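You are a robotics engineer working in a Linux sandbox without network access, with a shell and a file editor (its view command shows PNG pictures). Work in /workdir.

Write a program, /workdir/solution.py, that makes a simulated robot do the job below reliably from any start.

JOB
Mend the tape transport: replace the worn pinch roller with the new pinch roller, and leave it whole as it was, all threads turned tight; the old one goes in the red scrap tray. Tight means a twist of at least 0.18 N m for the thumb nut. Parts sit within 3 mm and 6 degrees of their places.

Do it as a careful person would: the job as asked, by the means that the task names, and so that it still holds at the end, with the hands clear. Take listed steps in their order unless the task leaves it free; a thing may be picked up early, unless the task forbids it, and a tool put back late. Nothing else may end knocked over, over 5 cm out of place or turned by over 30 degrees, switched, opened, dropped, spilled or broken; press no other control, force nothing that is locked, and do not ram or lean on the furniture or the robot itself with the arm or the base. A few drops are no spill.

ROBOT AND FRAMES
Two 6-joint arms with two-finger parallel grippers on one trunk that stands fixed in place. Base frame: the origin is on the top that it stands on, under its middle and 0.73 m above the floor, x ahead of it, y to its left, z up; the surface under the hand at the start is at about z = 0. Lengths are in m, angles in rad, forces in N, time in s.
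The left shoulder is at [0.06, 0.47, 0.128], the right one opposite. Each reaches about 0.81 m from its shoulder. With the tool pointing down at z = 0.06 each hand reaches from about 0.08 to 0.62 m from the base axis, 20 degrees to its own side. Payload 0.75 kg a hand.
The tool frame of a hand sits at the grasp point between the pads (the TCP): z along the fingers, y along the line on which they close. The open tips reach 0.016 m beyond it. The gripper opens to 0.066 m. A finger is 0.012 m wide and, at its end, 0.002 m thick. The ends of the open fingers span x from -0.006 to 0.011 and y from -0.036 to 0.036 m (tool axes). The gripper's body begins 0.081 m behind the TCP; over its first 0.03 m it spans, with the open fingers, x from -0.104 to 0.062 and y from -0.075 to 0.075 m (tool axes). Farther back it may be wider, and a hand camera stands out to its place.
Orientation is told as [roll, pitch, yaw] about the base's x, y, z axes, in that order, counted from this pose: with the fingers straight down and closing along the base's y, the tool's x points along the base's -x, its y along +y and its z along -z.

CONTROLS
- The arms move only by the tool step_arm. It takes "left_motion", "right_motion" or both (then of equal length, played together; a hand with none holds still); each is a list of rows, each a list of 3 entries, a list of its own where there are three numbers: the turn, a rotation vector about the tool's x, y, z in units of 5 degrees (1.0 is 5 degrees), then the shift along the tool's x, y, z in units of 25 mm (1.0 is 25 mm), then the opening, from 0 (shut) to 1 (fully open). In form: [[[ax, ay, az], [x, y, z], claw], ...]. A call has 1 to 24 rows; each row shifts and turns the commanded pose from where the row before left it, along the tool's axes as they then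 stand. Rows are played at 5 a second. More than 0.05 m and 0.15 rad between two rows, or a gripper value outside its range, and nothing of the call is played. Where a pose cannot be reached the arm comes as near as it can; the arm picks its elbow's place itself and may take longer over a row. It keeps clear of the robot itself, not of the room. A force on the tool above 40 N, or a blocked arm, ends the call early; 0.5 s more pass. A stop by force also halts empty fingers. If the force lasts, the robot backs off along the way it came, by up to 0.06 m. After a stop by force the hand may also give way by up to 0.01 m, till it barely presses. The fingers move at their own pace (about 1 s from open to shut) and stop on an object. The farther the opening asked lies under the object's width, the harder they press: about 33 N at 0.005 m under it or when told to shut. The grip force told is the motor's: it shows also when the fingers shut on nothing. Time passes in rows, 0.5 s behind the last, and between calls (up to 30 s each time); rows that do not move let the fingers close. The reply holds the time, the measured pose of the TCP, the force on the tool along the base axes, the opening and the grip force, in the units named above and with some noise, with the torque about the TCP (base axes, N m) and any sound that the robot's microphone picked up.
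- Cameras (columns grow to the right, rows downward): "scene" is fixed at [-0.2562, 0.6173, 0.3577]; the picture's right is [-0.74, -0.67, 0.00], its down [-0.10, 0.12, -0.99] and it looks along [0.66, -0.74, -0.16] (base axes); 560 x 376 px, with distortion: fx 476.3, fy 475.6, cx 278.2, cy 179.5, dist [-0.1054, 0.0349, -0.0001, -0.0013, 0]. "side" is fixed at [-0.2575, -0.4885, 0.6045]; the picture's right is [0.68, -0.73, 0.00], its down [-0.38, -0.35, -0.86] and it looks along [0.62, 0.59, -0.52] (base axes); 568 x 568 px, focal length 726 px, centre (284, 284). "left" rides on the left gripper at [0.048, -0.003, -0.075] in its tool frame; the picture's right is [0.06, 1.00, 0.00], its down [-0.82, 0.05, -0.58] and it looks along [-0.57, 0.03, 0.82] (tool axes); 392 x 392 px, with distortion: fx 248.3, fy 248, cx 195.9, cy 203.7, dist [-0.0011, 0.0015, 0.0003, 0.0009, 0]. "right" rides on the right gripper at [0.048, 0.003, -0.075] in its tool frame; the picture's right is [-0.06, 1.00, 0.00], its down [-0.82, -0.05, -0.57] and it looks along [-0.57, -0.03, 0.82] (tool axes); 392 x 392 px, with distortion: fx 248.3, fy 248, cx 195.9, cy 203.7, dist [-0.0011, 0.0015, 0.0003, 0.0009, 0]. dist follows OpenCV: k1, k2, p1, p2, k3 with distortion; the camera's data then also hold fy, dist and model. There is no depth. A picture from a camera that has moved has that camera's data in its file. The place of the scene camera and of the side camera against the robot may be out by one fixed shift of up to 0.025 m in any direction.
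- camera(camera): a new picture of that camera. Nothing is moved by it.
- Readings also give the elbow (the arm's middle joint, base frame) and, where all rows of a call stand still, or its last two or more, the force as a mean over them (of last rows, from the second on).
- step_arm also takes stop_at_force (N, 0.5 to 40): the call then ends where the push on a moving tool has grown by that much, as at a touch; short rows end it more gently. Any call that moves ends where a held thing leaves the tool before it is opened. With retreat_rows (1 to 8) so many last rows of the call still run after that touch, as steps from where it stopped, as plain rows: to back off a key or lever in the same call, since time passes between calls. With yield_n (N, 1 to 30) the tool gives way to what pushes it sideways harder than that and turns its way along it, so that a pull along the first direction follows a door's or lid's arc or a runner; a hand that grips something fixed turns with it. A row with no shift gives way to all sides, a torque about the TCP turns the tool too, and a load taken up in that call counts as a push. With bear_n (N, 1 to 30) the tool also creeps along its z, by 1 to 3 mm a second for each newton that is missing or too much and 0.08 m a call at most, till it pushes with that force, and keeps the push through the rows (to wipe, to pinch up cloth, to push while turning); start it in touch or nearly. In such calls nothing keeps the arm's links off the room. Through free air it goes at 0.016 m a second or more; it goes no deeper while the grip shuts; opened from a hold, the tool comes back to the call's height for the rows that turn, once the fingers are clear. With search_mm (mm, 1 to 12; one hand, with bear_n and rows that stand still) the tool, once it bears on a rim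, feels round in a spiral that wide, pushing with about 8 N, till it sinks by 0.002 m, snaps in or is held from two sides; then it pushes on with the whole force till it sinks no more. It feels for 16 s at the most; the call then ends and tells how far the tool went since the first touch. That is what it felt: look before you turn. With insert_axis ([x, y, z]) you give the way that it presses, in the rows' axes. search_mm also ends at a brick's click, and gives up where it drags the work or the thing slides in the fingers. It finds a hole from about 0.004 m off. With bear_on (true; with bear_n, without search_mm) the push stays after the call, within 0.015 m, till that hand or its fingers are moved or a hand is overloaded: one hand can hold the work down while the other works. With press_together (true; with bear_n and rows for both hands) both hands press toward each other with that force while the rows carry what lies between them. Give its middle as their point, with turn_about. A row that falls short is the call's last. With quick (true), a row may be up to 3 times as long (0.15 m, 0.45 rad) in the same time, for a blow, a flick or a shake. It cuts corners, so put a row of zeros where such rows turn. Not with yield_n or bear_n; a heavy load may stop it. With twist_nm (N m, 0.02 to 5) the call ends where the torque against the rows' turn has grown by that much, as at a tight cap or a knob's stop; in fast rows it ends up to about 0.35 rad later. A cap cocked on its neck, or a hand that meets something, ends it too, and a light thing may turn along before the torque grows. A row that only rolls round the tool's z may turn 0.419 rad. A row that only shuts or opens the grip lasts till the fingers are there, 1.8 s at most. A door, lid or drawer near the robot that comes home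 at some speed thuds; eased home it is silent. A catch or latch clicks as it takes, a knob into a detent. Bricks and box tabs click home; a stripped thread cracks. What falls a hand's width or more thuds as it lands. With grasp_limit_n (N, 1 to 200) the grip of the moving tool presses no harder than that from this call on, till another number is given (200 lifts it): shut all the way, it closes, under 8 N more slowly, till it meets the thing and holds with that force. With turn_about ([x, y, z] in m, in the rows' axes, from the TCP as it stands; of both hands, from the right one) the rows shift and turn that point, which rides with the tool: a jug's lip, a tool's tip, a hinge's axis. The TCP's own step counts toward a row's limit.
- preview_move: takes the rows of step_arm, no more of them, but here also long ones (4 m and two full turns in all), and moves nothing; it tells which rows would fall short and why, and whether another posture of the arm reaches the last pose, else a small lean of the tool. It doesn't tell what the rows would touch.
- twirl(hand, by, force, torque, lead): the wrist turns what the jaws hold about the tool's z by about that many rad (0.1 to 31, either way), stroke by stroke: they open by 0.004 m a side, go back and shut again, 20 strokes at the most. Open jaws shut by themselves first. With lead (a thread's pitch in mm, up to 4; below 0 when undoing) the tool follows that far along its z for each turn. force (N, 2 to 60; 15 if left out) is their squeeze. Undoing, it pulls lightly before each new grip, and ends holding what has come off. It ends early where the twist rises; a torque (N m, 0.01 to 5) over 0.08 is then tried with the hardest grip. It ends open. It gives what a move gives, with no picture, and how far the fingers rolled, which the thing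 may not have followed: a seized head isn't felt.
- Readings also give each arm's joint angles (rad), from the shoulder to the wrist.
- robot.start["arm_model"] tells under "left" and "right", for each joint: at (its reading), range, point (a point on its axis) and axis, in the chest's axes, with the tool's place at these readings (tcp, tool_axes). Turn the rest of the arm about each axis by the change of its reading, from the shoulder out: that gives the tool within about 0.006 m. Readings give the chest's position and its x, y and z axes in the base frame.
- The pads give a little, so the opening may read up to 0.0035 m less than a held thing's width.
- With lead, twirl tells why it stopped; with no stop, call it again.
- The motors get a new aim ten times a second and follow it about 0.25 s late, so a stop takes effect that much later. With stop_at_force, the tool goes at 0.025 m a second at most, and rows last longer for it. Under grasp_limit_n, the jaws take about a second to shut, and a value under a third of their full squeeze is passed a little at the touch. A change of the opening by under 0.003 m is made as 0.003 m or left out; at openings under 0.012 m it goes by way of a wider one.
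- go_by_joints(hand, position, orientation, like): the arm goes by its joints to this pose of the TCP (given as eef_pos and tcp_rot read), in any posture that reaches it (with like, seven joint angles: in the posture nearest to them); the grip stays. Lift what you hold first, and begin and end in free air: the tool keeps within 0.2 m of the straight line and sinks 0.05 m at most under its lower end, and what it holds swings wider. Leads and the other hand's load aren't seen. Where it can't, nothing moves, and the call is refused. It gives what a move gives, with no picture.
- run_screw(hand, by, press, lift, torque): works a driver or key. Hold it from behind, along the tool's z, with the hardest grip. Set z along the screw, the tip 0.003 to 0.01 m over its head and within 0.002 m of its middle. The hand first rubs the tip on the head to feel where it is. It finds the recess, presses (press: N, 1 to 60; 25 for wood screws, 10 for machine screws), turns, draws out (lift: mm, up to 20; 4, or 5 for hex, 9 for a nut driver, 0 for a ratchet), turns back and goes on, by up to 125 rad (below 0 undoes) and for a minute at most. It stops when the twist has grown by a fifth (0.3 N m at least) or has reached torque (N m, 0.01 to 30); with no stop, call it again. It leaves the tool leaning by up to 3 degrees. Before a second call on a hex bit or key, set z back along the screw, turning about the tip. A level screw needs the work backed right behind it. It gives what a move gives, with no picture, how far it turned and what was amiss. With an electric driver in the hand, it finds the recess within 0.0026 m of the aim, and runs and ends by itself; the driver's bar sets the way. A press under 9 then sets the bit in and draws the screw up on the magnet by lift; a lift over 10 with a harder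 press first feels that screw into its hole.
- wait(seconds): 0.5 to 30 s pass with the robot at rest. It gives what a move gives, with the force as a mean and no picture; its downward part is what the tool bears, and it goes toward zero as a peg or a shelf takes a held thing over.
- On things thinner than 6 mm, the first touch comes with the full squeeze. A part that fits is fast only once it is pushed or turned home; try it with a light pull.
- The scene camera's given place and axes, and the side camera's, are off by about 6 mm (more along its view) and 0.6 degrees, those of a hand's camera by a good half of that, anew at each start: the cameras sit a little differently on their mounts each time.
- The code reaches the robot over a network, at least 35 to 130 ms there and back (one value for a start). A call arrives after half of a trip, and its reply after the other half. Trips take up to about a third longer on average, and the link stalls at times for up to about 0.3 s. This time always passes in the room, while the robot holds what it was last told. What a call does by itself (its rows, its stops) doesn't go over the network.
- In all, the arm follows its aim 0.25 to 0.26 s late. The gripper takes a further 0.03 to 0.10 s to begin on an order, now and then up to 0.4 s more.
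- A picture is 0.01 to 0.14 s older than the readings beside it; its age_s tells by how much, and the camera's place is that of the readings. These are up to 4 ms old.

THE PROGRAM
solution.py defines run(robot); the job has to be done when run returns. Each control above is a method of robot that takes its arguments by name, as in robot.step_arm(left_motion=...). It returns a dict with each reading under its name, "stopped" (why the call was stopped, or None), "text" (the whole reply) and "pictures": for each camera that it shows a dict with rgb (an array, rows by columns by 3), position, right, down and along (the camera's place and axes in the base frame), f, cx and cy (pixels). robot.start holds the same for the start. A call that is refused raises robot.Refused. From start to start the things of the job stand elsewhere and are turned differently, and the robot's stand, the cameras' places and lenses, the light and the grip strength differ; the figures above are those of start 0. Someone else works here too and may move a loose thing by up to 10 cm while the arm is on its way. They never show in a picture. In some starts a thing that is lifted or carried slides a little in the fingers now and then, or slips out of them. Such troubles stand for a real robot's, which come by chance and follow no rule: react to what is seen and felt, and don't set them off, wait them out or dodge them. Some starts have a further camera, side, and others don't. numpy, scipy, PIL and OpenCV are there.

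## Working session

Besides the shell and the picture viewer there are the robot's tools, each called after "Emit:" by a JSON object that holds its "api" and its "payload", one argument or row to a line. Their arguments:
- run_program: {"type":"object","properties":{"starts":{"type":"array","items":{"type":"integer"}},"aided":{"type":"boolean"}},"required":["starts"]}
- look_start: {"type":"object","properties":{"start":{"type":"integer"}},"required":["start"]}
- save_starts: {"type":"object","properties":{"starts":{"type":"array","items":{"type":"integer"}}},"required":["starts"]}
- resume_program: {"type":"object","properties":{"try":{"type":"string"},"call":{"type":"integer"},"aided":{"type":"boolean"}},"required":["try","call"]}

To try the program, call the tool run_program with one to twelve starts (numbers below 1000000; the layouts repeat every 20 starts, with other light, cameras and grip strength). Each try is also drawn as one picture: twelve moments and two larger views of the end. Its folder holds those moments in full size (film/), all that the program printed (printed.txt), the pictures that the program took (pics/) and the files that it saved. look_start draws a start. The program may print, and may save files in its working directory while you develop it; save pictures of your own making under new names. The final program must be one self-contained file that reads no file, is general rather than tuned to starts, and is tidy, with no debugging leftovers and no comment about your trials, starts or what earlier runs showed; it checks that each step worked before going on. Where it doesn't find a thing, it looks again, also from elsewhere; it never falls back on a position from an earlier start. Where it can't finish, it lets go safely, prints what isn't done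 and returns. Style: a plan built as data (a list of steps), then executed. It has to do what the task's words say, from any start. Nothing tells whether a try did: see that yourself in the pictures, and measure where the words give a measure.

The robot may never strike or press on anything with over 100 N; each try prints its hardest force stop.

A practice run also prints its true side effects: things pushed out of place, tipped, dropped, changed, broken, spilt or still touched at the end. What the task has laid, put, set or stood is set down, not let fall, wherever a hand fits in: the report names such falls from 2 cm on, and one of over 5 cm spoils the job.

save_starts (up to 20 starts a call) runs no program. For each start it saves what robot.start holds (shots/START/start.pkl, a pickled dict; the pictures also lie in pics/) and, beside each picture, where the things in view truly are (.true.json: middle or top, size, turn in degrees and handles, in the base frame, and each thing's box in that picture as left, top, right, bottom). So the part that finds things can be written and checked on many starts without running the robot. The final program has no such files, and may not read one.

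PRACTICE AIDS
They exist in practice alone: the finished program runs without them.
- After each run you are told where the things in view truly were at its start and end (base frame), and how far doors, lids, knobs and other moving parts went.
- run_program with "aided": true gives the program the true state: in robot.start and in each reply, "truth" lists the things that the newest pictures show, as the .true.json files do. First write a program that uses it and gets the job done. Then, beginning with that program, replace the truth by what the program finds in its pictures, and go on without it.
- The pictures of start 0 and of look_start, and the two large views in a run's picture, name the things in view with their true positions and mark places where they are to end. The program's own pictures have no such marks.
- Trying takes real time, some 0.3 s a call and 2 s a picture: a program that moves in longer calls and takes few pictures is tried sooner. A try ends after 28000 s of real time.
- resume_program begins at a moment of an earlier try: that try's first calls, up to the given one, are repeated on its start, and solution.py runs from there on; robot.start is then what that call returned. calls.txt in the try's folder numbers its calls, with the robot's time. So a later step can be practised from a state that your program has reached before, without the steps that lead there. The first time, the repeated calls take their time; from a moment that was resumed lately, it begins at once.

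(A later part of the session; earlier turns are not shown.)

```bash
cd /workdir; cat src/c_arm.py
```

```text
# ---------------------------------------------------------------- arms

JOINTS = [0, 1, 3, 4, 5, 6]
FULL_OPENING = 0.066
DEAD_BAND = np.array([0.003, 0.0155, 0.0077, 0.003, 0.005, 0.003])
SHOULDER = np.eye(6)[1]
STIFFNESS = np.array([43, 265, 227, 10.4, 37, 10.4])
WRIST_LIMIT, HAND_LENGTH, FULL_STRETCH = 3.0, 0.2, 0.596
WANDER = spread(0.0007, 0.003)


class Arm:
    """One arm with soft joints, steered in the base frame.

    Its `errors` are learnt from its pictures: offsets of the joints, of the tool and of the arm's
    foot, and a remainder that holds only near the present pose.
    """

    def __init__(self, robot, side, sounds):
        self.robot, self.side, self.sounds = robot, side, sounds
        start = robot.start
        model = start["arm_model"][side]
        chest = pose(start["chest position"], np.array(start["chest axes"], float).T)
        self.zero = np.array(model["at"])[JOINTS]
        self.limits = np.array(model["range"])[JOINTS]
        self.axes = np.array(model["axis"])[JOINTS] @ chest[:3, :3].T
        self.axes /= norm(self.axes, axis=1, keepdims=True)
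        self.pivots = carry(chest, np.array(model["point"])[JOINTS])
        self.home = chest @ pose(model["tcp"], turn(turn_vector(np.array(model["tool_axes"]).T)))
        self.roll_sense = np.sign(self.axes[5] @ self.home[:3, 2])
        self.note(start)
        self.told_mount = self.mount = inv(self.told) @ View(start["pictures"][side]).camera
        self.errors, self.strain = np.zeros(24), -self.slack(self.joints)[0]
        self.acquainted, self.board_colour = False, None
        self.claw = min(1.0, self.opening / FULL_OPENING)

    # kinematics

    def forward(self, joints):
        """The tool's pose and its Jacobian, as the robot reckons them."""
        frame, axes, pivots = np.eye(4), [], []
        for axis, pivot, angle in zip(self.axes, self.pivots, joints - self.zero):
            axes.append(frame[:3, :3] @ axis)
            pivots.append(carry(frame, pivot))
            rotation = turn(axis * angle)
            frame = frame @ pose(pivot - rotation @ pivot, rotation)
        frame = frame @ self.home
        return frame, np.c_[np.cross(axes, frame[:3, 3] - pivots), axes].T

    def true_pose(self, joints, errors=None):
        """The same with the errors allowed for."""
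        errors = self.errors if errors is None else errors
        frame, jacobian = self.forward(joints + errors[:6])
        foot, tool = nudged(np.eye(4), errors[12:18]), nudged(np.eye(4), errors[6:12])
        return nudged(foot @ frame @ tool, errors[18:]), jacobian

    @staticmethod
    def solve(model, goal, joints):
        """Joints at which model(joints) is the goal, and whether they were found."""
        for _ in range(40):
            frame, jacobian = model(joints)
            miss = difference(goal, frame)
            if np.abs(miss).max() < 1e-5:
                return joints, True
            step = np.linalg.solve(jacobian.T @ jacobian + 1e-5 * np.eye(6), jacobian.T @ miss)
            joints = joints + step * min(1, 0.3 / np.abs(step).max())
        return joints, False

    def slack(self, joints):
        """How far the joints' aims have to lead them against gravity, and how much farther to move them."""
        out = norm(self.forward(joints)[0][:2, 3] - self.pivots[1, :2]) - 0.33
        return -0.06 * out * SHOULDER, DEAD_BAND + 0.028 * out * SHOULDER

    @property
    def frame(self):
        return self.true_pose(self.joints)[0]

    @property
    def wrist(self):
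        return -self.roll_sense * self.joints[5]

    # readings

    def note(self, reply):
        text = reply.get("text", "")
        self.hindrance = reply.get("stopped") or ("out of reach" if "out of reach" in text else "")
        self.sounds += [line for line in text.splitlines() if "heard" in line]
        axes = Rotation.from_euler("xyz", reply[self.side + "_tcp_rot"]).as_matrix() @ DOWN
        self.told = pose(reply[self.side + "_eef_pos"], axes)
        self.joints = self.solve(self.forward, self.told, np.array(reply[self.side + "_joint angles"])[JOINTS])[0]
        self.opening, self.torque = reply[self.side + "_gripper_width"], reply[self.side + "_torque"][2]

    def first_doubt(self):
        """Covariance of the errors before any picture."""
        joints = 0.03 ** 2 * np.eye(6)
        shift = self.forward(self.joints)[1][:3]
        gain = joints @ shift.T @ inv(shift @ joints @ shift.T + 0.007 ** 2 * np.eye(3))
        return block_diag(joints - gain @ shift @ joints, spread(0.0004, 0.006), spread(0.0015, 0.003), WANDER)

    def picture(self):
        view = View(self.robot.camera(camera=self.side)["pictures"][self.side])
        joints = self.solve(self.forward, view.camera @ inv(self.told_mount), self.joints)[0]
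        self.joints, self.strain = joints, self.strain + self.joints - joints
        if self.mount is self.told_mount and self.opening > FULL_OPENING - 0.002:
            self.find_fingers(view)
        view.camera = self.frame @ self.mount
        view.hide_fingers(self.mount, self.opening)
        return view

    def find_fingers(self, view):
        """Measures where the camera truly sits against the fingertips."""
        view.camera = self.told_mount
        fit = view.search([[Fingers(self.opening)]], [], block_diag(spread(0.003, 1e-5), STILL), 6, dark_to_light=True)
        if fit.support > 0.8:
            self.mount = fit.frames[0]

    def camera_slope(self):
        """How the camera's pose changes with each of the errors."""
        camera = self.frame @ self.mount
        return np.stack([difference(self.true_pose(self.joints, self.errors + 1e-5 * e)[0] @ self.mount, camera)
                         for e in np.eye(24)], 1) / 1e-5

    # motion

    def send(self, rows, **options):
        """Plays the rows. Returns whether nothing hindered them."""
        for first in range(0, len(rows), 24):
            try:
                self.note(self.robot.step_arm(**{self.side + "_motion": rows[first:first + 24]}, **options))
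            except self.robot.Refused as refusal:
                raise Trouble(f"a move was refused: {refusal}") from refusal
            if self.hindrance:
                self.strain = -self.slack(self.joints)[0]
                return False
        return True

    def play(self, track, touching=False, force=0.0, boldness=1.0, **options):
        """Leads the joints through the track, pushing each through its dead band first.

        The track holds joint angles, and plain numbers where the opening is to change. With a force the
        hand also bears up (or down, below zero) on its way. Returns whether it was played to its end.
        """
        began = last = self.joints
        sag, band = self.slack(last)
        asked, rows = self.forward(last + sag + self.strain)[0], []
        strain, moving = np.clip(self.strain, -band, band), np.zeros(6)
        bend = self.true_pose(self.joints)[1][2] * force / STIFFNESS * (0, 1, 1, 0, 0, 0)
        for entry in [last] * bool(norm(strain - self.strain) > 0.003 and not force) + list(track):
            if np.isscalar(entry):
                self.claw = float(np.clip(entry / FULL_OPENING, 0, 1))
                rows.append([[0, 0, 0], [0, 0, 0], self.claw])
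                continue
            way = entry - last
            if way[5] and not way[:5].any():
                shift, angle = np.zeros(3), np.array([0, 0, way[5] * self.roll_sense])
                goal, parts = asked @ pose(axes=turn(angle)), abs(way[5]) / 0.415
            else:
                (sag, band), push = self.slack(entry), np.clip(np.abs(way) / 0.001, 0, 1)
                strain = strain + boldness * push * (np.sign(way) * band - strain)
                moving = np.where(push > 0.5, np.sign(way), moving)
                goal = self.forward(entry + sag + strain + bend)[0]
                step = inv(asked) @ goal
                shift, angle = step[:3, 3], turn_vector(step[:3, :3])
                parts = max(norm(shift) / 0.049, norm(angle) / 0.148, np.abs(way[1:3]).max() / 0.075)
            parts = max(1, int(np.ceil(parts)))
            rows += [[(np.degrees(angle / parts) / 5).tolist(),
                      (turn(-angle * i / parts) @ shift / parts / 0.025).tolist(), self.claw] for i in range(parts)]
            asked, last = goal, entry
        if not self.send(rows, **options):
            return False
        sag, band = self.slack(self.joints)
        self.strain = self.solve(self.forward, asked, last)[0] - self.joints - sag
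        if not touching:
            slid = (np.abs(self.joints - began) > 0.002) & (moving != 0)
            self.strain = np.where(slid, moving * band, np.clip(self.strain, -band, band))
        return True

    def reach(self, goal, near=None):
        """Joints that put the tool at the goal."""
        joints, reached = self.solve(self.true_pose, goal, self.joints if near is None else near)
        if not reached:
            raise Trouble(f"the {self.side} arm cannot reach {goal[:3, 3].round(3)}")
        return joints

    def can_take(self, goal):
        """Whether the joints have room for this pose."""
        if abs(self.wrist_for(goal)) > WRIST_LIMIT - 0.2:
            return False
        if tilt_of(goal) < 0.2:
            return True
        joints, reached = self.solve(self.true_pose, goal, self.rolled(self.wrist_for(goal)))
        room = np.minimum(joints - self.limits[:, 0], self.limits[:, 1] - joints)
        return reached and joints[4] > 0.35 and room.min() > 0.2

    def stretch(self, frame):
        """Distance from the shoulder to the wrist when the fingers work on something at this place."""
        return norm(frame[:3, 3] + (0, 0, HAND_LENGTH + 0.035) - self.pivots[1])

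    def drawn_in(self, goal):
        """The goal, moved level toward the shoulder as far as it lies out of reach."""
        offset = goal[:3, 3] - HAND_LENGTH * goal[:3, 2] - self.pivots[1]
        share = np.sqrt(max(FULL_STRETCH ** 2 - offset[2] ** 2, 0.01)) / norm(offset[:2])
        return nudged(goal, np.r_[offset[:2] * min(0, share - 1), np.zeros(4)])

    def bearing(self, frame):
        x, y = frame[:2, 3] - self.pivots[0, :2]
        return np.arctan2(y, x)

    def wrist_for(self, goal):
        """The wrist's angle at the goal, counted anticlockwise from above."""
        return wrapped(self.wrist + yaw_of(goal) - yaw_of(self.frame) - self.bearing(goal) + self.bearing(self.frame))

    def track(self, legs):
        """Joints, row by row, along straight legs given as (tool pose, speed)."""
        frame, joints, track = self.frame, self.joints, []
        for goal, speed in legs:
            goal = self.drawn_in(goal)
            shift, swing = goal[:3, 3] - frame[:3, 3], wrapped(yaw_of(goal) - yaw_of(frame))
            wrist = swing - self.roll_sense * joints[5] - self.bearing(goal) + self.bearing(frame)
            swing += wrapped(wrist) - wrist
            lean = turn_vector(turn((0, 0, -swing)) @ goal[:3, :3] @ frame[:3, :3].T)
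            count = max(1, int(np.ceil(max(norm(shift) / (0.2 * speed), (abs(swing) + norm(lean)) / 0.135))))
            steps = np.ones(count) if count < 3 else np.r_[0.5, np.ones(count - 1), 0.4, 0.1]
            for part in np.cumsum(steps) / steps.sum():
                axes = turn((0, 0, part * swing)) @ turn(part * lean) @ frame[:3, :3]
                joints = self.reach(pose(frame[:3, 3] + part * shift, axes), joints)
                joints[5] = np.clip(joints[5], -WRIST_LIMIT, WRIST_LIMIT)
                track.append(joints)
            frame = goal
        return track

    def move(self, *legs, opening=None, **options):
        if opening is not None:
            self.claw = float(np.clip(opening / FULL_OPENING, 0, 1))
        track = self.track(legs)
        return self.play(track + track[-1:], **options)

    def settle(self, goal, within, height_within=0.0015, point=(0, 0, 0), lever=0.03):
        """Trims a point of the tool onto its goal, mostly with the joints that stick least.

        The lever is how far from that point a turn about the upright matters.
        """
        weights = np.array([1, 1, within / height_within, 0.04, 0.04, 1.5 * lever])
        for attempt in range(5):
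            frame, jacobian = self.true_pose(self.joints)
            miss = difference(goal @ pose(point), frame @ pose(point))
            if (norm(miss[:2]) < within and abs(miss[2]) < height_within and norm(miss[3:5]) < 0.025
                    and abs(miss[5]) * lever < within):
                return
            jacobian[:3] += np.cross(jacobian[3:].T, frame[:3, :3] @ point).T
            options = []
            for used in ([0, 4, 5], [0, 1, 4, 5], [0, 1, 2, 3, 4, 5]):
                step = np.zeros(6)
                step[used] = np.linalg.lstsq(weights[:, None] * jacobian[:, used], weights * miss, rcond=None)[0]
                options.append((norm(weights * (miss - jacobian @ step)) + 0.6 * within * len(used), step))
            step = min(options, key=lambda option: option[0])[1]
            if not self.play([self.joints + 0.9 * step], boldness=0.9 ** attempt):
                return

    def dipped(self, depth, joints=None):
        """The joints with the shoulder alone turned so that the tool sinks by this depth."""
        joints = self.joints if joints is None else joints
        return joints - SHOULDER * depth / self.true_pose(joints)[1][2, 1]

    def rolled(self, angle, joints=None):
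        """The joints with the wrist alone set to this angle."""
        return np.r_[(self.joints if joints is None else joints)[:5], -self.roll_sense * angle]

    def twist(self, angle):
        """Turns the wrist's aim clockwise by a small angle, on top of what it bears already."""
        before = self.joints[5]
        if self.send([[[0, 0, np.degrees(angle) / 5], [0, 0, 0], self.claw], [[0, 0, 0], [0, 0, 0], self.claw]]):
            self.strain[5] += self.roll_sense * angle - (self.joints[5] - before)
```

```bash
cd /workdir; cat src/d_world.py
```

```text
# ---------------------------------------------------------------- the things

BOARD_TOP, DECK_TOP, STUD_TOP, POST_STEP, POST_TOP, TRAY_FLOOR = 0.009, 0.045, 0.122, 0.065, 0.071, 0.004
STUDS = {"left": (0.0, 0.082), "right": (0.0, -0.082)}
POST = (-0.014, -0.028)
ROLLER_HEIGHT = 0.0163
WIDE = (20, 12, 7, 4, 3)
SIGHT = -0.47


class Part(Body):
    """A part that slides onto upright pins of the deck.

    `seat` is its place there, `entries` the heights at which it meets the pins and their steps,
    `width` what the grip reads on it, and `tips` how high above its underside the fingertips take it.
    The fingers open to its `span` to pass it. It is `gauged` once it has been seen in their grip.
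    """

    def __init__(self, name, shapes, tint, seat, entries, width, tips=0.003):
        super().__init__(name, shapes, tint)
        self.seat, self.entries, self.width, self.tips = level(*seat), entries, width, tips
        self.holes = np.array([(0, 0, 0)] if self.round else [(*stud, 0) for stud in STUDS.values()])
        self.span, self.turns_out, self.gauged = min(FULL_OPENING, width + 0.013), 0.0, False

    def lying(self, quarters, yaw=0.0):
        """Its pose on a floor at the origin, tipped over by so many quarter turns."""
        height = (self.centre[2], self.radius, self.height - self.centre[2])[abs(quarters)]
        return level(0, 0, height, yaw) @ pitched(quarters * np.pi / 2) @ pose(-self.centre)

    def attitudes(self):
        """The poses in which it may be found on a floor. A plain ring is the same either way up."""
        if self.untouched or not self.astray:
            return [self.lying(0)]
        if len(self.shapes) == 1:
            return [self.lying(0)] + [self.lying(1, yaw) for yaw in AROUND[AROUND < 0]]
        return [self.lying(0), self.lying(2)] + [self.lying(1, yaw) for yaw in AROUND]


def make_deck():
    shapes = [Box(0, 0, 0.1493, 0.239, 0.011, 0.0447, 0.006),
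              Box(0.015, 0.030, 0.016, 0.058, DECK_TOP, 0.060, drawn=False),
              Disc(0.009, POST[1], 0.003, DECK_TOP, 0.072, drawn=False),
              Disc(*POST, 0.004, DECK_TOP, POST_STEP, drawn=False),
              Disc(*POST, 0.0025, POST_STEP, POST_TOP, drawn=False)]
    for side in (-1, 1):
        shapes += [Disc(0.0527, side * 0.085, 0.0181, DECK_TOP, 0.0505),
                   Disc(0.0527, side * 0.085, 0.004, 0.0505, 0.063, drawn=False),
                   Disc(0.065, side * 0.110, 0.0032, DECK_TOP, 0.046),
                   Disc(-0.065, side * 0.110, 0.0032, DECK_TOP, 0.046)]
    for stud in STUDS.values():
        shapes += [Disc(*stud, 0.0107, DECK_TOP, 0.052),
                   Disc(*stud, 0.007, 0.052, 0.076, drawn=False),
                   Disc(*stud, 0.011, 0.076, 0.081),
                   Disc(*stud, 0.003, 0.081, STUD_TOP)]
    return Body("tape transport", shapes)


def make_tray():
    walls = [Box(side * 0.039, 0, 0.003, 0.081, 0, 0.021, drawn=False) for side in (-1, 1)]
    walls += [Box(0, side * 0.039, 0.081, 0.003, 0, 0.021, drawn=False) for side in (-1, 1)]
    floor = Box(0, 0, 0.08, 0.08, 0, TRAY_FLOOR, drawn=False)
    return Body("scrap tray", [floor, Rim(0, 0, 0.082, 0.082, 0.001, 0.0215, 0.004)] + walls, (0.88, 0.17, -0.2))


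def make_parts():
    def holes(top):
        return [Disc(*stud, 0.0038, top - 0.001, top) for stud in STUDS.values()]

    cover = [Box(0, 0, 0.0557, 0.2075, 0, 0.0124)] + holes(0.0124)
    shield = [Box(0, 0, 0.0514, 0.2, 0, 0.0043), Box(0, 0, 0.0074, 0.0695, 0.0043, 0.0147, 0.01)] + holes(0.0043)
    cap = [Disc(0, 0, 0.012, 0, 0.0093), Disc(0, 0, 0.0105, 0.0093, 0.011)]
    roller = [Disc(0, 0, 0.017, 0, ROLLER_HEIGHT, (0.0087,))]
    nut = [Disc(0, 0, 0.01365, 0.0044, 0.0144, (0.0031,)), Disc(0, 0, 0.007, 0, 0.0044)]
    spacer = [Disc(0, 0, 0.0091, 0, 0.0142, (0.0036,))]
    parts = [Part("cover", cover, (-0.1, 0.21, 1.0), (0, 0, 0.099), [STUD_TOP], 0.055),
             Part("shield", shield, (0.33, -0.27, 0.3), (0, 0, 0.081), [STUD_TOP], 0.0074, 0.0065),
             Part("cap", cap, (-0.07, 0.12, 1.0), (*POST, POST_STEP), [POST_TOP], 0.023, 0.0025),
             Part("worn roller", roller, (0.07, 0.0, 0.5), (*POST, 0.048), [POST_TOP, POST_STEP], 0.0328),
             Part("new roller", roller, (-0.08, 0.24, -0.65), (*POST, 0.048), [POST_TOP, POST_STEP], 0.0325)]
    for side, stud in STUDS.items():
        parts += [Part(f"{side} nut", nut, (0.22, -0.65, 0.6), (*stud, 0.111), [STUD_TOP], 0.0269),
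                  Part(f"{side} spacer", spacer, (-0.79, 0.95, 0.0), (*stud, 0.085), [STUD_TOP], 0.0168)]
    return {part.name: part for part in parts}


class World:
    """What is believed about the arms and the things, kept up to date from the pictures.

    `doubt` is the covariance of the left arm's errors, the right arm's, and the poses of board and deck.
    `phantoms` are places where a lost part seemed to lie but was not seen from a second side.
    """

    BLOCKS = {"left": slice(0, 24), "right": slice(24, 48)}
    REMAINDERS = {"left": slice(18, 24), "right": slice(42, 48)}
    FIXED, DECK = slice(48, 60), slice(54, 60)

    def __init__(self, arms):
        self.arms, self.last_seen, self.phantoms = arms, {}, []
        self.board = Body("board", [Box(0, 0, 0.32, 0.66, 0, BOARD_TOP, 0.012)])
        self.deck, self.tray, self.parts = make_deck(), make_tray(), make_parts()
        for part in self.parts.values():
            if part.name != "new roller":
                part.carrier, part.local = self.deck, part.seat
        feet = [Disc(*arm.pivots[0, :2], 0.11, 0, 0.2) for arm in arms.values()]
        self.fixtures = [Body("table and robot", [Box(0, 0, 3, 3, -0.1, 0), Disc(0, 0, 0.07, 0, 0.5), *feet]),
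                         Body("leaflet", [Box(0.28, 0, 0.21, 0.44, 0, 0.27)])]
        self.fixtures[1].carrier = self.board
        self.doubt = block_diag(*[arm.first_doubt() for arm in arms.values()], np.zeros((12, 12)))

    def bodies(self, but=None):
        things = [thing for thing in (self.tray, *self.parts.values()) if thing.carrier is not None]
        return [self.board, self.deck] + [thing for thing in things if not thing.astray and thing is not but]

    def held_by(self, arm):
        return next((part for part in self.parts.values() if part.carrier is arm), None)

    def loosen(self, block, doubt):
        self.doubt[block, block] += doubt

    def shake_deck(self, shift):
        """Allows for the deck having slid about this far on the board."""
        self.loosen(self.DECK, spread((shift, shift, 0), (0, 0, 8 * shift)))

    # the camera against board and deck

    def forget_remainder(self, arm):
        """The arm's local error fades as it moves away from where it last looked."""
        gone = norm(difference(arm.frame, self.last_seen.get(arm.side, arm.frame)) * np.repeat([1, 0.1], 3))
        keep, fade = 0.9 * np.exp(-gone / 0.1), np.ones(60)
        fade[self.REMAINDERS[arm.side]] = keep
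        arm.errors[18:] *= keep
        self.doubt *= np.outer(fade, fade)
        self.loosen(self.REMAINDERS[arm.side], (1 - keep ** 2) * WANDER)
        self.last_seen[arm.side] = arm.frame

    def slope(self, arm):
        slope = np.zeros((18, 60))
        slope[:6, self.BLOCKS[arm.side]], slope[6:, self.FIXED] = arm.camera_slope(), np.eye(12)
        return slope

    def fit_scene(self, view, arm, tries, reaches=WIDE[1:]):
        """Fits camera, board and deck together."""
        whole = [self.deck] + [part for part in self.parts.values() if part.carrier is self.deck and part.untouched]
        others = [body for body in self.bodies()[1:] if body not in whole]
        slope = self.slope(arm)
        return view.search([[self.board], whole], others, slope @ self.doubt @ slope.T, tries, reaches)

    @staticmethod
    def misses_deck(fit):
        on_deck = fit.hits[fit.owners == 2]
        return len(on_deck) >= 30 and on_deck.mean() <= 0.6

    def convincing(self, fit):
        return fit.hits.sum() >= 20 and fit.support > 0.6 and not self.misses_deck(fit)

    def learn(self, view, arm, fit):
        slope = self.slope(arm)
        before = slope @ self.doubt @ slope.T
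        gain = self.doubt @ slope.T @ inv(before)
        self.doubt = self.doubt - gain @ (before - fit.covariance) @ gain.T
        self.doubt = (self.doubt + self.doubt.T) / 2
        for _ in range(3):
            now = arm.frame @ arm.mount, self.board.frame, self.deck.frame
            change = gain @ np.concatenate([difference(*pair) for pair in zip(fit.frames, now)])
            for side, block in self.BLOCKS.items():
                self.arms[side].errors += change[block]
            for body, shift in zip((self.board, self.deck), change[self.FIXED].reshape(2, 6)):
                body.put(nudged(body.frame, shift))
        view.camera = arm.frame @ arm.mount

    def look(self, arm):
        """Takes a picture and learns from it. The view is `puzzling` if the deck is not where it should be."""
        self.forget_remainder(arm)
        self.shake_deck(0.0002)
        view = arm.picture()
        fit = self.fit_scene(view, arm, 1 if arm.acquainted else 20)
        if not self.convincing(fit) and len(fit.hits) >= 30:
            doubt = self.doubt.copy()
            self.shake_deck(0.006)
            self.loosen(self.REMAINDERS[arm.side], 9 * WANDER)
            wider = self.fit_scene(view, arm, 20, WIDE)
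            if self.convincing(wider):
                fit = wider
            else:
                self.doubt = doubt
        view.puzzling = self.misses_deck(fit)
        if self.convincing(fit):
            self.learn(view, arm, fit)
            arm.acquainted = True
        points = carry(self.board.frame, self.board.top_points((0.3, 0.5, 0.7, 0.9)))
        colour = view.colour(points, self.bodies()[1:])
        arm.board_colour = view.board_colour = arm.board_colour if colour is None else colour
        return view

    def find_deck(self, view, arm, with_board):
        """Searches a whole picture for the deck, alone or in the middle of its board. Returns whether it is there."""
        movers, faces = [self.deck], [(self.deck.face, DECK_TOP)]
        if with_board:
            cover = self.parts["cover"]
            movers.append(self.board)
            faces += [(self.board.face, BOARD_TOP), (cover.face, cover.seat[2, 3] + cover.height)]
            together = np.kron(np.ones((2, 2)), spread((0.015, 0.015, 0.001), (0.002, 0.002, 0.06)))
            apart = block_diag(STILL, spread((0.001, 0.001, 1e-4), (0.001, 0.001, 0.005)))
            self.doubt[self.FIXED, self.FIXED] = together + apart
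        else:
            self.shake_deck(0.006)
        known, fits = self.deck.frame, []
        for x, y, yaw in view.sweep(faces, (0.35, 0), 0.5, np.radians(np.arange(-60, 61, 5)), 0.004, 1.5)[:6]:
            for body in movers:
                body.put(level(x, y, known[2, 3], yaw))
            fits.append((self.fit_scene(view, arm, 4, WIDE), self.deck.frame))
        fit, frame = max(fits, key=lambda pair: pair[0].merit, default=(None, None))
        found = fit is not None and fit.support > 0.7 and fit.hits[fit.owners == 2].sum() >= 100
        for body in movers:
            body.put(frame if found else known)
        if found:
            self.learn(view, arm, fit)
        return found

    # single things

    def floors(self, thing):
        """The bodies that the thing could lie on, with the heights of their tops over the table."""
        flat = [body for body in self.bodies(thing) if not body.round and body.carrier not in self.arms.values()]
        return [(body, (inv(self.board.frame) @ body.frame)[2, 3] + body.shapes[0].top) for body in flat]

    def floor_under(self, thing, point):
        """Height over the table of what the thing would lie on at this point."""
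        def is_over(body):
            return np.all(np.abs(carry(inv(body.frame), point)[:2]) < body.shapes[0].high[:2])

        return max([top for body, top in self.floors(thing) if is_over(body)], default=0.0)

    def is_on_pins(self, thing, frame):
        if thing is self.tray:
            return False
        local = inv(self.deck.frame @ thing.seat) @ frame
        return local[2, 2] > 0.95 and np.abs(carry(local, thing.holes) - thing.holes)[:, :2].max() < 0.003

    def seat_doubt(self, part):
        turns = (0.01, 0.01, 0.001) if part.round else (0.04, 0.01, 0.006)
        return spread((0.0006, 0.0006, 0.005), turns, self.deck.frame)

    def guesses(self, view, thing, centre, span, floor, perch):
        """Poses at which the picture's edges suggest the thing, this far above a floor of that height."""
        height = self.board.frame[2, 3] + floor + perch
        if not thing.round:
            yaws = yaw_of(thing.frame) + np.radians(np.arange(-90, 90, 5))
            places = view.sweep([(thing.face, height + thing.face.top)], centre, span, yaws, 0.003, 1.0)
            return [level(x, y, height, yaw) for x, y, yaw in places]
        steps = np.arange(0.02 - span, span, 0.04)
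        corners = np.array([(x, y, 0) for x in (-0.02, 0.02) for y in (-0.02, 0.02)])
        tiles = [np.array([centre[0] + x, centre[1] + y, height]) for x in steps for y in steps]
        tiles = [tile for tile in tiles if view.shows(view.project(tile + corners)).any()
                 and any(abs(self.floor_under(thing, point) - floor) < 0.002 for point in tile + corners)]
        return view.scan(thing, [pose(tile) @ attitude for tile in tiles for attitude in thing.attitudes()], 0.021)

    def ways_to_lie(self, thing, frame, floor):
        """The poses, each with its doubt, in which a thing seen like this can rest at that level."""
        centre, ways = carry(frame, thing.centre), []
        swing = 0.001 if thing.round and tilt_of(frame) < 0.1 else 0.08
        if abs(self.floor_under(thing, centre) - floor) < 0.002:
            ways.append((frame, spread((0.004, 0.004, 0.0006), (0.004, 0.004, swing))))
        place = carry(inv(self.board.frame), centre)[:2]
        beyond = np.abs(place) - self.board.face.high[:2]
        if thing.round and tilt_of(frame) < 0.1 and floor == BOARD_TOP and -0.008 < beyond.max() < thing.radius:
            outward = self.board.frame[:3, :2] @ (np.sign(place) * (beyond == beyond.max()))
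            hinge, lean = np.cross((0, 0, 1), outward), np.arcsin(min(0.8, BOARD_TOP / (1.3 * thing.radius)))
            leaning = nudged(frame @ pose(thing.centre), np.r_[0, 0, -0.002, hinge * lean]) @ pose(-thing.centre)
            ways.append((leaning, spread((0.004, 0.004, 0.0015), 0.1 * np.abs(hinge) + (0.03, 0.03, 0.001))))
        return ways

    def could_be(self, view, thing, frame):
        """Whether there is room for the thing at this pose, and the colour there is the thing's."""
        others = self.bodies(thing)
        inside = carry(frame, thing.top_points((0, 0.3, 0.6)) * (1, 1, 0) + thing.centre)
        if any(body.distance(inside).min() < -0.001 for body in others[2 * self.is_on_pins(thing, frame):]):
            return False
        if thing.astray and any(norm(inside[0] - phantom) < 0.008 for phantom in self.phantoms):
            return False
        colour = view.colour(carry(frame, thing.top_points((0.7, 0.85))), others)
        if colour is None or view.board_colour is None:
            return colour is not None
        ratio = np.log((colour + 3) / (view.board_colour + 3))
        return norm(ratio[[0, 2]] - ratio[1] - thing.tint[:2]) < 0.55 and ratio[1] < thing.tint[2]

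    def accept(self, view, thing, fits, support):
        """Takes over the best of the fits that show the thing. Returns whether there is one."""
        for fit in sorted(fits, key=lambda fit: -fit.merit):
            frame = fit.frames[1]
            if fit.support > support and fit.hits.sum() >= 38 * support and self.could_be(view, thing, frame):
                thing.put(frame, self.deck if self.is_on_pins(thing, frame) else self.board)
                return True
        return False

    def refit(self, view, thing):
        """Looks for a loose thing just where it is thought to lie."""
        tilt = tilt_of(inv(self.board.frame) @ thing.frame)
        lean = 0.03 if 0.1 < tilt < 1.45 else 0.003
        doubt = spread((0.004, 0.004, 0.0005), (lean, lean, 0.001 if thing.round and tilt < 1 else 0.05))
        if self.accept(view, thing, [view.locate(thing, self.bodies(thing), doubt, 2)], 0.72):
            return True
        fit = view.locate(thing, self.bodies(thing), doubt, 12)
        unmoved = norm(difference(fit.frames[1], thing.frame)[:3]) < 0.0015
        return self.accept(view, thing, [fit], 0.66 if thing.astray else 0.4 if unmoved else 0.52)

    def sightings(self, view, thing, centre, span):
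        """Fits of a loose thing wherever the picture suggests it, within the span of a point of the base frame."""
        def fitted(frame, doubt):
            known = thing.local
            thing.put(frame, thing.carrier)
            fit, thing.local = view.locate(thing, self.bodies(thing), doubt, 3 if thing.round else 10), known
            return fit

        floors, perches, fits, askew = {0.0, BOARD_TOP}, [0.0] + [ROLLER_HEIGHT] * (thing.name == "cap"), [], []
        fallen = thing.astray and not thing.untouched
        if not thing.untouched:
            floors |= {round(top, 3) for _, top in self.floors(thing)}
            fits.append(fitted(self.deck.frame @ thing.seat, self.seat_doubt(thing)))
        for floor, perch in product(floors, perches):
            guesses = self.guesses(view, thing, centre, span, floor, perch)[:150]
            ways = (way for guess in guesses for way in self.ways_to_lie(thing, guess, floor))
            ways = list(islice((way for way in ways if self.could_be(view, thing, way[0])), 12 if fallen else 6))
            fits += [fitted(*way) for way in ways]
            askew += [(frame, doubt + spread(0.003 if thing.round else 0.012, 0.15)) for frame, doubt in ways[:2]]
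        if fallen and max(fits, key=lambda fit: fit.merit).support < 0.88:
            fits += [fitted(*way) for way in askew]
        return fits

    def find(self, view, thing, centre, span):
        return self.accept(view, thing, self.sightings(view, thing, centre, span), 0.72)

    def refit_held(self, view, arm, part):
        """Measures how the part sits in the fingers. Returns whether it was seen there.

        A small part's depth is seen poorly, so it is measured anew only when the part has shifted in the picture.
        """
        if part.round and part.gauged:
            across_sight = spread((0.001, 0.0003, 0.0001), 0.002, arm.frame @ pitched(SIGHT))
            fit = view.locate(part, self.bodies(part), across_sight)
            if fit.support > 0.78 and norm(difference(fit.frames[1], part.frame)[:3]) < 0.0004:
                return True
        for slide, swing, tries, support in ((0.0015, 0.01 if part.round else 0.03, 2, 0.8), (0.005, 0.2, 40, 0.6)):
            doubt = spread((slide, 0.0003, slide), (0.004, swing, 0.001 if part.round else 0.006), arm.frame)
            fit = view.locate(part, self.bodies(part), doubt, tries)
            if fit.support > support and fit.hits.sum() >= 14:
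                part.put(fit.frames[1], arm)
                part.gauged = True
                return True
        return False

    def gap_to_seat(self, view, part):
        """How far above its seat a part on the pins is seen, or None where it is not seen."""
        part.carrier, part.local = self.deck, part.seat
        fit = view.locate(part, self.bodies(part), self.seat_doubt(part), 12)
        if fit.support < 0.58 or fit.hits.sum() < 14:
            return None
        return carry(inv(part.frame) @ fit.frames[1], part.holes)[:, 2].max()
```

```bash
cd /workdir; sed -n 1,400p src/e_job.py
```

```text
# ---------------------------------------------------------------- the job

REACH = 0.585
HIGH, LOW = 0.155, 0.050
STROKE = 2.9
THREAD_TURNS, PITCH = 6.15, 0.001
BINDS, HOLDS, TIGHT = 0.11, 0.22, 0.27
FAVOURED_YAWS = (0.0, 1.2, -1.2, 2.4, -2.4, 0.0)
LOOKOUTS = [(0, 0.17), (-1.3, 0.2), (1.3, 0.2), (0, 0.27), (-2.2, 0.24), (2.2, 0.24)]
PROBES = [(0, 0)] * 2 + [(r * np.cos(a), r * np.sin(a)) for r in (0.0008, 0.0016) for a in TURN * np.arange(5) * 0.4]
LEANS = (-0.82, 0.66)


def gripper_points(opening):
    """Points on the fingers, the gripper's body and its camera, in the tool's frame."""
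    points = [(x, side * (opening / 2 + out), TIP - up) for side in (-1, 1)
              for up in (0, 0.005, 0.012, 0.02, 0.03, 0.045, 0.06)
              for x in (-0.001 - 0.23 * up, 0.004, min(0.0095 + 0.25 * up, 0.023))
              for out in (0, 0.003 + 0.27 * up)]
    points += product(np.linspace(-0.035, 0.062, 10), np.linspace(-0.075, 0.075, 15), [-0.081])
    points += product(np.linspace(-0.104, -0.045, 7), np.linspace(-0.03, 0.03, 7), [-0.081])
    points += [(x, y, z) for x, z in ((0.035, -0.065), (0.05, -0.06), (0.065, -0.06), (0.078, -0.08))
               for y in np.linspace(-0.021, 0.021, 5)]
    return np.array(points)


def grasps_on(part, frame, lead):
    """Tool poses, in the part's frame, that take it at this pose, `lead` along the pads from the wrist's axis.

    A part that has toppled is taken with the tool leaning, so that leaning the other way turns it up.
    """
    up = frame[2, :3]
    if not part.round:
        yaws = np.array([-1, 1]) * np.pi / 2
    else:
        yaws = AROUND if tilt_of(frame) < 0.15 else np.arctan2(up[1], up[0]) + np.array([0, np.pi])
    if up[2] > 0.7 or not part.round:
        return [hand(0, 0, part.tips + TIP, yaw) @ pose((-lead, 0, 0)) for yaw in yaws]
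    return [hand(*part.centre, yaw) @ pitched(lean)
            @ pose((0.003 * np.sin(2 * lean) - 0.0043, 0, 0.002 + 0.003 * np.sin(lean) ** 8 - TIP))
            for yaw in yaws for lean in np.arctan2(up[:2] @ (np.cos(yaw), np.sin(yaw)), up[2]) + np.array([0, *LEANS])]


def way_down(part):
    """The quarter turns by which a held part will lie toppled at best, and the tool's lean for that."""
    lean = np.arctan2(part.local[0, 2], -part.local[2, 2])
    quarters = int(np.sign(lean) * np.ceil((abs(lean) - 1.15) / (np.pi / 2)))
    return quarters, np.clip(lean - quarters * np.pi / 2, *LEANS) * (abs(lean) > 0.3)


def tool_to_lay(part, place, spin):
    """The tool pose that lays a held part on a floor at this place."""
    quarters, lean = way_down(part)
    across = 0 if part.round else yaw_of(pose(axes=DOWN) @ part.local)
    tool = hand(0, 0, 0, yaw_of(place) + spin - across) @ pitched(lean)
    return pose(carry(place @ part.lying(quarters), part.centre) - carry(tool @ part.local, part.centre)) @ tool


def sits_well(part, allowance=0.0):
    """Whether a held part is straight and deep enough in the fingers to be put on."""
    x, _, z = part.local[:3, 3]
    return (part.local[2, 2] < -np.cos(0.09 + 20 * allowance) and abs(x - 0.003) < 0.0055 + allowance
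            and abs(z - TIP - part.tips - 0.0005) < 0.0037 + allowance)


class Job:
    def __init__(self, robot):
        self.sounds = []
        self.arms = {side: Arm(robot, side, self.sounds) for side in ("left", "right")}
        self.world = World(self.arms)
        self.board, self.deck, self.tray = self.world.board, self.world.deck, self.world.tray
        self.parts = self.world.parts
        self.idle_torques = {side: [0.09] * 3 for side in self.arms}
        self.resting, self.favoured_yaw = set(), 0.0

    # which arm, and how it gets there

    def arms_for(self, *frames):
        """The arms that reach all these places, or come nearest; the one nearer to the transport first."""
        arms = sorted(self.arms.values(), key=lambda arm: arm.stretch(self.deck.frame))
        limits = [max(REACH, min(arm.stretch(frame) for arm in arms)) for frame in frames]
        return [arm for arm in arms if all(arm.stretch(frame) <= limit for frame, limit in zip(frames, limits))]

    def arm_for(self, frame, *further):
        """The arm for this place, if possible one that reaches the further places too."""
        return (self.arms_for(frame, *further) or self.arms_for(frame))[0]

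    def holder_of(self, part):
        return part.carrier if part.carrier in self.arms.values() else None

    def rest(self, arm):
        if arm.side not in self.resting:
            self.cruise(arm, hand(0.27, 0.7 * arm.pivots[0, 1], 0.24), FULL_OPENING)
            self.resting.add(arm.side)

    def travel(self, arm, goal, opening=None):
        """Moves this arm to the goal once the other is out of the way."""
        self.rest(next(other for other in self.arms.values() if other is not arm))
        self.resting.discard(arm.side)
        self.cruise(arm, goal, opening)

    def cruise(self, arm, goal, opening):
        """Up, across and down, high enough to clear what lies between."""
        load, start = self.world.held_by(arm), arm.frame
        path = carry(inv(self.deck.frame), np.linspace(start[:3, 3], goal[:3, 3], 20)) * (1, 1, 0) + (0, 0, 0.03)
        room = 0.025 + (load.radius if load else 0.015) + 0.2 * max(tilt_of(start), tilt_of(goal))
        height = HIGH if self.deck.face.distance(path).min() < room else LOW
        height += self.board.frame[2, 3] + max(TIP, load.local[2, 3] if load else 0)
        up, over = (hand(*end[:2, 3], max(height, end[2, 3]), yaw_of(end)) for end in (start, goal))
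        legs = [(up, 0.1)] * int(norm(difference(up, start) * np.repeat([1, 0.04], 3)) > 0.004)
        legs += [(over, 0.15 if load else 0.2)] + [(goal, 0.1)] * (not np.allclose(over, goal))
        if norm((goal - start)[:2, 3]) < 0.012 and norm(difference(goal, start)[3:]) < 0.2:
            legs = [(goal, 0.1)]
        self.move(arm, *legs, opening=None if load else opening)

    def move(self, arm, *legs, **options):
        """Leads the tool along the legs. Only a move that is meant to touch may end at a force."""
        arm.move(*legs, **options)
        self.check_hold(arm)
        if arm.hindrance and not (options.get("touching") and "force" in arm.hindrance):
            raise Trouble(f"the {arm.side} arm was hindered: {arm.hindrance}")

    def check_hold(self, arm):
        part = self.world.held_by(arm)
        if part and (arm.opening < part.width - 0.004 or "left the tool" in arm.hindrance):
            self.write_off(part)
            raise Trouble(f"the {part.name} slipped out of the fingers")

    def write_off(self, part):
        """Notes that the part, with what rides on it, has fallen somewhere below."""
        for lost in [rider for rider in self.parts.values() if rider.carrier is part] + [part]:
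            place = lost.frame[:3, 3]
            height = self.board.frame[2, 3] + self.world.floor_under(lost, place)
            if self.world.is_on_pins(lost, lost.frame):
                height = (self.deck.frame @ lost.seat)[2, 3]
            lost.put(level(*place[:2], height, 0 if lost.round else yaw_of(lost.frame)), self.board)
            lost.astray, lost.untouched = True, False
        self.world.shake_deck(0.001)

    def effort(self, arm, tool, opening, thing):
        """What a tool pose costs in nearness to other things and in turning away from the favoured side."""
        points = carry(tool, gripper_points(opening))
        others = [body for body in self.world.bodies(thing) + self.world.fixtures if body.carrier not in (arm, thing)]
        gaps = np.array([body.distance(points) for body in others])
        crowding = (np.maximum(0, 0.006 - gaps) ** 2).sum() / 0.003 ** 2
        yaw = wrapped(yaw_of(tool) - yaw_of(self.deck.frame) - self.favoured_yaw)
        return crowding + 0.3 * abs(yaw) + 1000 * (not arm.can_take(tool))

    def best_grasp(self, arm, part, frame, lead=0.003):
        """The cost and the pose, in the part's frame, of the best grasp on a part that lies like this."""
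        def cost(grasp):
            askew = np.arccos(np.clip(-grasp[2, 2], -1, 1))
            stranded = not part.round and not arm.can_take(self.deck.frame @ part.seat @ grasp)
            return self.effort(arm, frame @ grasp, part.span, part) + 40 * askew + 10 * stranded

        return min(((cost(grasp), grasp) for grasp in grasps_on(part, frame, lead)), key=lambda pair: pair[0])

    # looking

    def look(self, arm):
        """A picture, from which the place of a held part is measured too."""
        view, part = self.world.look(arm), self.world.held_by(arm)
        if part:
            view.shows_load = self.world.refit_held(view, arm, part)
            self.check_hold(arm)
        return view

    def look_at_deck(self, arm):
        view = self.look(arm)
        if view.puzzling:
            raise Trouble("the transport is not where it was")
        return view

    def look_around(self, arm, point):
        """Views of the surroundings of a point, from one side after another."""
        for yaw, height in LOOKOUTS:
            yaw += self.favoured_yaw
            ahead = -0.01 if self.world.held_by(arm) else 0.2 * height
            place = point[:2] - ahead * np.array([np.cos(yaw), np.sin(yaw)])
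            tool = arm.drawn_in(hand(*np.clip(place, (0.2, -1), (0.42, 1)), height, yaw))
            if arm.can_take(tool):
                self.travel(arm, tool, FULL_OPENING)
                yield self.look(arm)

    def look_closely(self, arm, thing, swing=0.0):
        """A view of a thing from just above it, turned by about this much from the favoured side."""
        def cost(tool):
            miss = abs(wrapped(yaw_of(tool) - yaw_of(arm.frame) - swing))
            return self.effort(arm, tool, FULL_OPENING, thing) + miss * bool(swing)

        yaws = AROUND if thing.round else yaw_of(thing.frame) + np.array([-1, 1]) * np.pi / 2
        place = carry(thing.frame, thing.centre) + (0, 0, 0.053 + TIP)
        self.travel(arm, min((hand(*place, yaw) for yaw in yaws), key=cost), FULL_OPENING)
        return self.look(arm)

    def search(self, thing, *further):
        """Views, each with the point that it is about: where the thing was last, then all about the board."""
        ahead = 0.07 if thing is self.tray else -0.13
        points = [carry(self.board.frame, (x, y, 0)) for x in (ahead, -ahead) for y in (-0.24, 0.24)]
        for point in [thing.frame[:3, 3]] * (thing.carrier is not None) + points:
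            for view in self.look_around(self.arm_for(pose(point), *further), point):
                yield view, point

    def seek(self, thing):
        if not any(self.world.find(view, thing, point, 0.22) for view, point in self.search(thing)):
            raise Trouble(f"the {thing.name} is not to be found")

    def confirm(self, part, *further):
        """Whether a part that has been sighted is also seen there from close by, and from a second side."""
        arm = self.arm_for(part.frame, *further)
        if not self.world.find(self.look_closely(arm, part), part, part.frame[:3, 3], 0.04):
            return False
        if part.carrier is self.deck or part.untouched:
            return True
        return any(self.world.refit(self.look_closely(arm, part, swing), part) for swing in (1.6, 1.6))

    def spot(self, part, *further):
        """Makes sure, from close by, where a loose part lies."""
        known, believed = (part.carrier, part.local), part.frame[:3, 3]
        view = self.look_closely(self.arm_for(part.frame, *further), part)
        if not part.astray and self.world.refit(view, part):
            return
        part.astray, self.world.phantoms = True, []
        for view, point in chain([(view, believed)], self.search(part, *further)):
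            fits = self.world.sightings(view, part, point, 0.16)
            for _ in range(2):
                if not self.world.accept(view, part, fits, 0.7):
                    break
                sighted = carry(part.frame, part.centre)
                if self.confirm(part, *further):
                    part.astray = False
                    return
                self.world.phantoms.append(sighted)
                part.carrier, part.local = known
        raise Trouble(f"the {part.name} is not to be found")

    def inspect(self, arm, part, within):
        """Whether a part on the pins is seen this near to its seat, from here or from two other sides."""
        gaps = []
        for swing in (0, 2.0, 2.0):
            view = self.look_closely(arm, part, swing) if swing else self.look(arm)
            gap = self.world.gap_to_seat(view, part)
            if gap is not None:
                if gap < within:
                    return True
                gaps.append(gap)
        if gaps:
            part.local = raised(part.seat, np.median(gaps))
        else:
            self.write_off(part)
        return False

    def steer(self, arm, aim, within, height_within=0.0015, thing=None):
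        """Brings the tool to aim(), which each new picture may shift."""
        load = self.world.held_by(arm)
        point, lever = (load.local[:3, 3], 0.015 if load.round else 0.082) if load else (np.zeros(3), 0.03)
        for _ in range(4):
            view = self.look_at_deck(arm)
            if thing is not None and thing.carrier is self.board and not self.world.refit(view, thing):
                raise Trouble(f"the {thing.name} is not where it was")
            miss = norm(difference(aim(), arm.frame)[:3] * (1, 1, 0.5))
            if miss > 0.005:
                self.move(arm, (aim(), 0.04))
            arm.settle(aim(), within, height_within, point, lever)
            self.check_hold(arm)
            if miss < 6 * within:
                return

    # taking and leaving

    def surround(self, arm, part, lead=0.003):
        """Puts the open fingers round a part."""
        _, grasp = self.best_grasp(arm, part, part.frame, lead)
        clear = 0.009 + (part.height - part.tips if part.frame[2, 2] > 0.7 else part.radius)
        self.travel(arm, raised(part.frame @ grasp, clear), part.span)
        self.steer(arm, lambda: raised(part.frame @ grasp, clear), 0.001, 0.004, part)
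        self.move(arm, (part.frame @ grasp, 0.04))
        self.steer(arm, lambda: part.frame @ grasp, 0.0007, 0.0012)

    def close_on(self, arm, part):
        """Shuts the fingers on the part, which they centre between them."""
        local = inv(arm.frame) @ part.frame
        arm.play([0.0], touching=True)
        if abs(arm.opening - part.width) > 0.002:
            raise Trouble(f"the fingers missed the {part.name}")
        local[1, 3] -= carry(local, part.centre)[1]
        part.carrier, part.local, part.untouched, part.gauged = arm, local, False, False

    def draw(self, arm, distance, most_force):
        """Draws a held part straight up in short steps, harder while it sticks. Returns whether it came."""
        start, force, risen = arm.frame, 0.0, 0.0
        while risen < distance and force <= most_force:
            arm.play([arm.reach(raised(start, risen + 0.004))] * 2, touching=True, force=force)
            self.check_hold(arm)
            before, risen = risen, arm.frame[2, 3] - start[2, 3]
            force += 2.5 * (risen - before < 0.0015)
        arm.play([arm.joints], touching=True)
        self.world.shake_deck(0.001)
        return risen >= distance

    def lift(self, arm, part, from_pins):
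        """Lifts a gripped part clear and makes sure that it has come along."""
        rise = 0.025
        if from_pins:
            rise = part.entries[0] + 0.012 - (inv(self.deck.frame) @ part.frame)[2, 3]
        self.move(arm, (raised(arm.frame, max(rise, 0.005)), 0.03))
        if not self.look(arm).shows_load:
            raise Trouble(f"the {part.name} is not seen in the fingers")

    def take(self, arm, part):
        on_pins = part.carrier is self.deck
        self.surround(arm, part)
        self.close_on(arm, part)
        if on_pins and not self.draw(arm, 0.005, 12):
            part.carrier, part.local = self.deck, part.seat
            raise Trouble(f"the {part.name} does not come off")
        self.lift(arm, part, on_pins)

    def let_go(self, arm, part, carrier):
        """Opens the fingers and draws them back, till the part is well in view."""
        part.put(part.frame, carrier)
        arm.play([arm.joints, part.span], touching=True)
        start = arm.frame
        self.move(arm, (raised(start, 0.016), 0.05), (raised(start, 0.04), 0.1))

    def best_spin(self, arm, part, place):
        """The cost and the best of the tool's turns for laying a held part here, with a toppled one's next grasp."""
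        quarters = way_down(part)[0]

        def cost(spin):
            next_grasp = self.best_grasp(arm, part, place @ part.lying(-quarters, spin))[0] if quarters else 0
            return self.effort(arm, tool_to_lay(part, place, spin), part.span, part) + next_grasp

        return min((cost(spin), spin) for spin in (AROUND[::1 + abs(quarters)] if part.round else (0, np.pi)))

    def set_down(self, arm, part, place, watch=None):
        """Sets the held part down on a floor at place(), as nearly upright as the tool can lean."""
        def aim(height):
            return raised(tool_to_lay(part, place(), spin), height)

        _, spin = self.best_spin(arm, part, place())
        hover = 0.03 if watch else 0.014
        self.travel(arm, aim(hover))
        self.steer(arm, lambda: aim(hover), 0.002, 0.004, watch)
        self.move(arm, (aim(0.005), 0.04), (aim(-0.001), 0.02), touching=True)
        quarters, lean = way_down(part)
        lying = place() @ part.lying(-quarters, spin)
        lying[:2, 3] += (carry(part.frame, part.centre) - carry(lying, part.centre))[:2]
        self.let_go(arm, part, self.board)
        part.put(lying, self.board)
        if lean or not self.world.refit(self.look(arm), part):
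            part.astray = True
            self.spot(part)

    def free_places(self, part, arms):
        """Places on the board, in its frame, with what they cost in crowding and in reach for these arms."""
        if part.round:
            places = [level(x, y, BOARD_TOP) for x in (-0.128, 0.12) for y in np.linspace(-0.3, 0.3, 61)]
        else:
            places = [level(0.015, side * y, BOARD_TOP, np.pi / 2) for side in (-1, 1) for y in (0.285, 0.19)]
        others = [body for body in self.world.bodies(part)[1:] if body.carrier is not part]

        def cost(place):
            frame = self.board.frame @ place
            points = carry(frame, part.top_points((0.5, 1)) * (1, 1, 0.5))
            gaps = [body.distance(points).min() for body in others]
            crowding = sum(max(0, (0.03 if body.round else 0.018) - gap) for body, gap in zip(others, gaps))
            stretch = max(arm.stretch(frame) for arm in arms)
            shared = len(self.arms_for(frame)) > len(arms)
            awkward = 100 * (stretch > REACH) + 5 * (stretch < 0.25) + abs(stretch - 0.31)
            return 1000 * crowding + awkward + 0.5 * shared + 2 * (place[0, 3] > 0.1)

        return sorted(((cost(place), place) for place in places), key=lambda pair: pair[0])

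    def park(self, arm, part, *other_arms):
        """Sets a held part down on the board, within reach of the other arms too. A leaning tool needs more room."""
        places = self.free_places(part, {arm, *other_arms})
        places = places[:48:4] if any(way_down(part)) else places[:1]
        _, place = min(places, key=lambda pair: pair[0] + self.best_spin(arm, part, self.board.frame @ pair[1])[0])
        self.set_down(arm, part, lambda: self.board.frame @ place)

    def fetch(self, part, *further):
        """Gets the part into a hand, which it returns."""
        if not self.holder_of(part):
            if part.carrier is self.board:
                self.spot(part, *further)
            self.take(self.arm_for(part.frame, *further), part)
        return self.holder_of(part)

    def bring(self, part, goal):
        """Gets the part well into a hand that reaches the goal, by way of the board where need be."""
        for _ in range(6):
            arm = self.fetch(part, goal)
            if arm not in self.arms_for(goal):
                self.park(arm, part, *self.arms.values())
            elif sits_well(part):
                return arm
            else:
                self.park(arm, part)
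        raise Trouble(f"the {part.name} cannot be gripped well")
```

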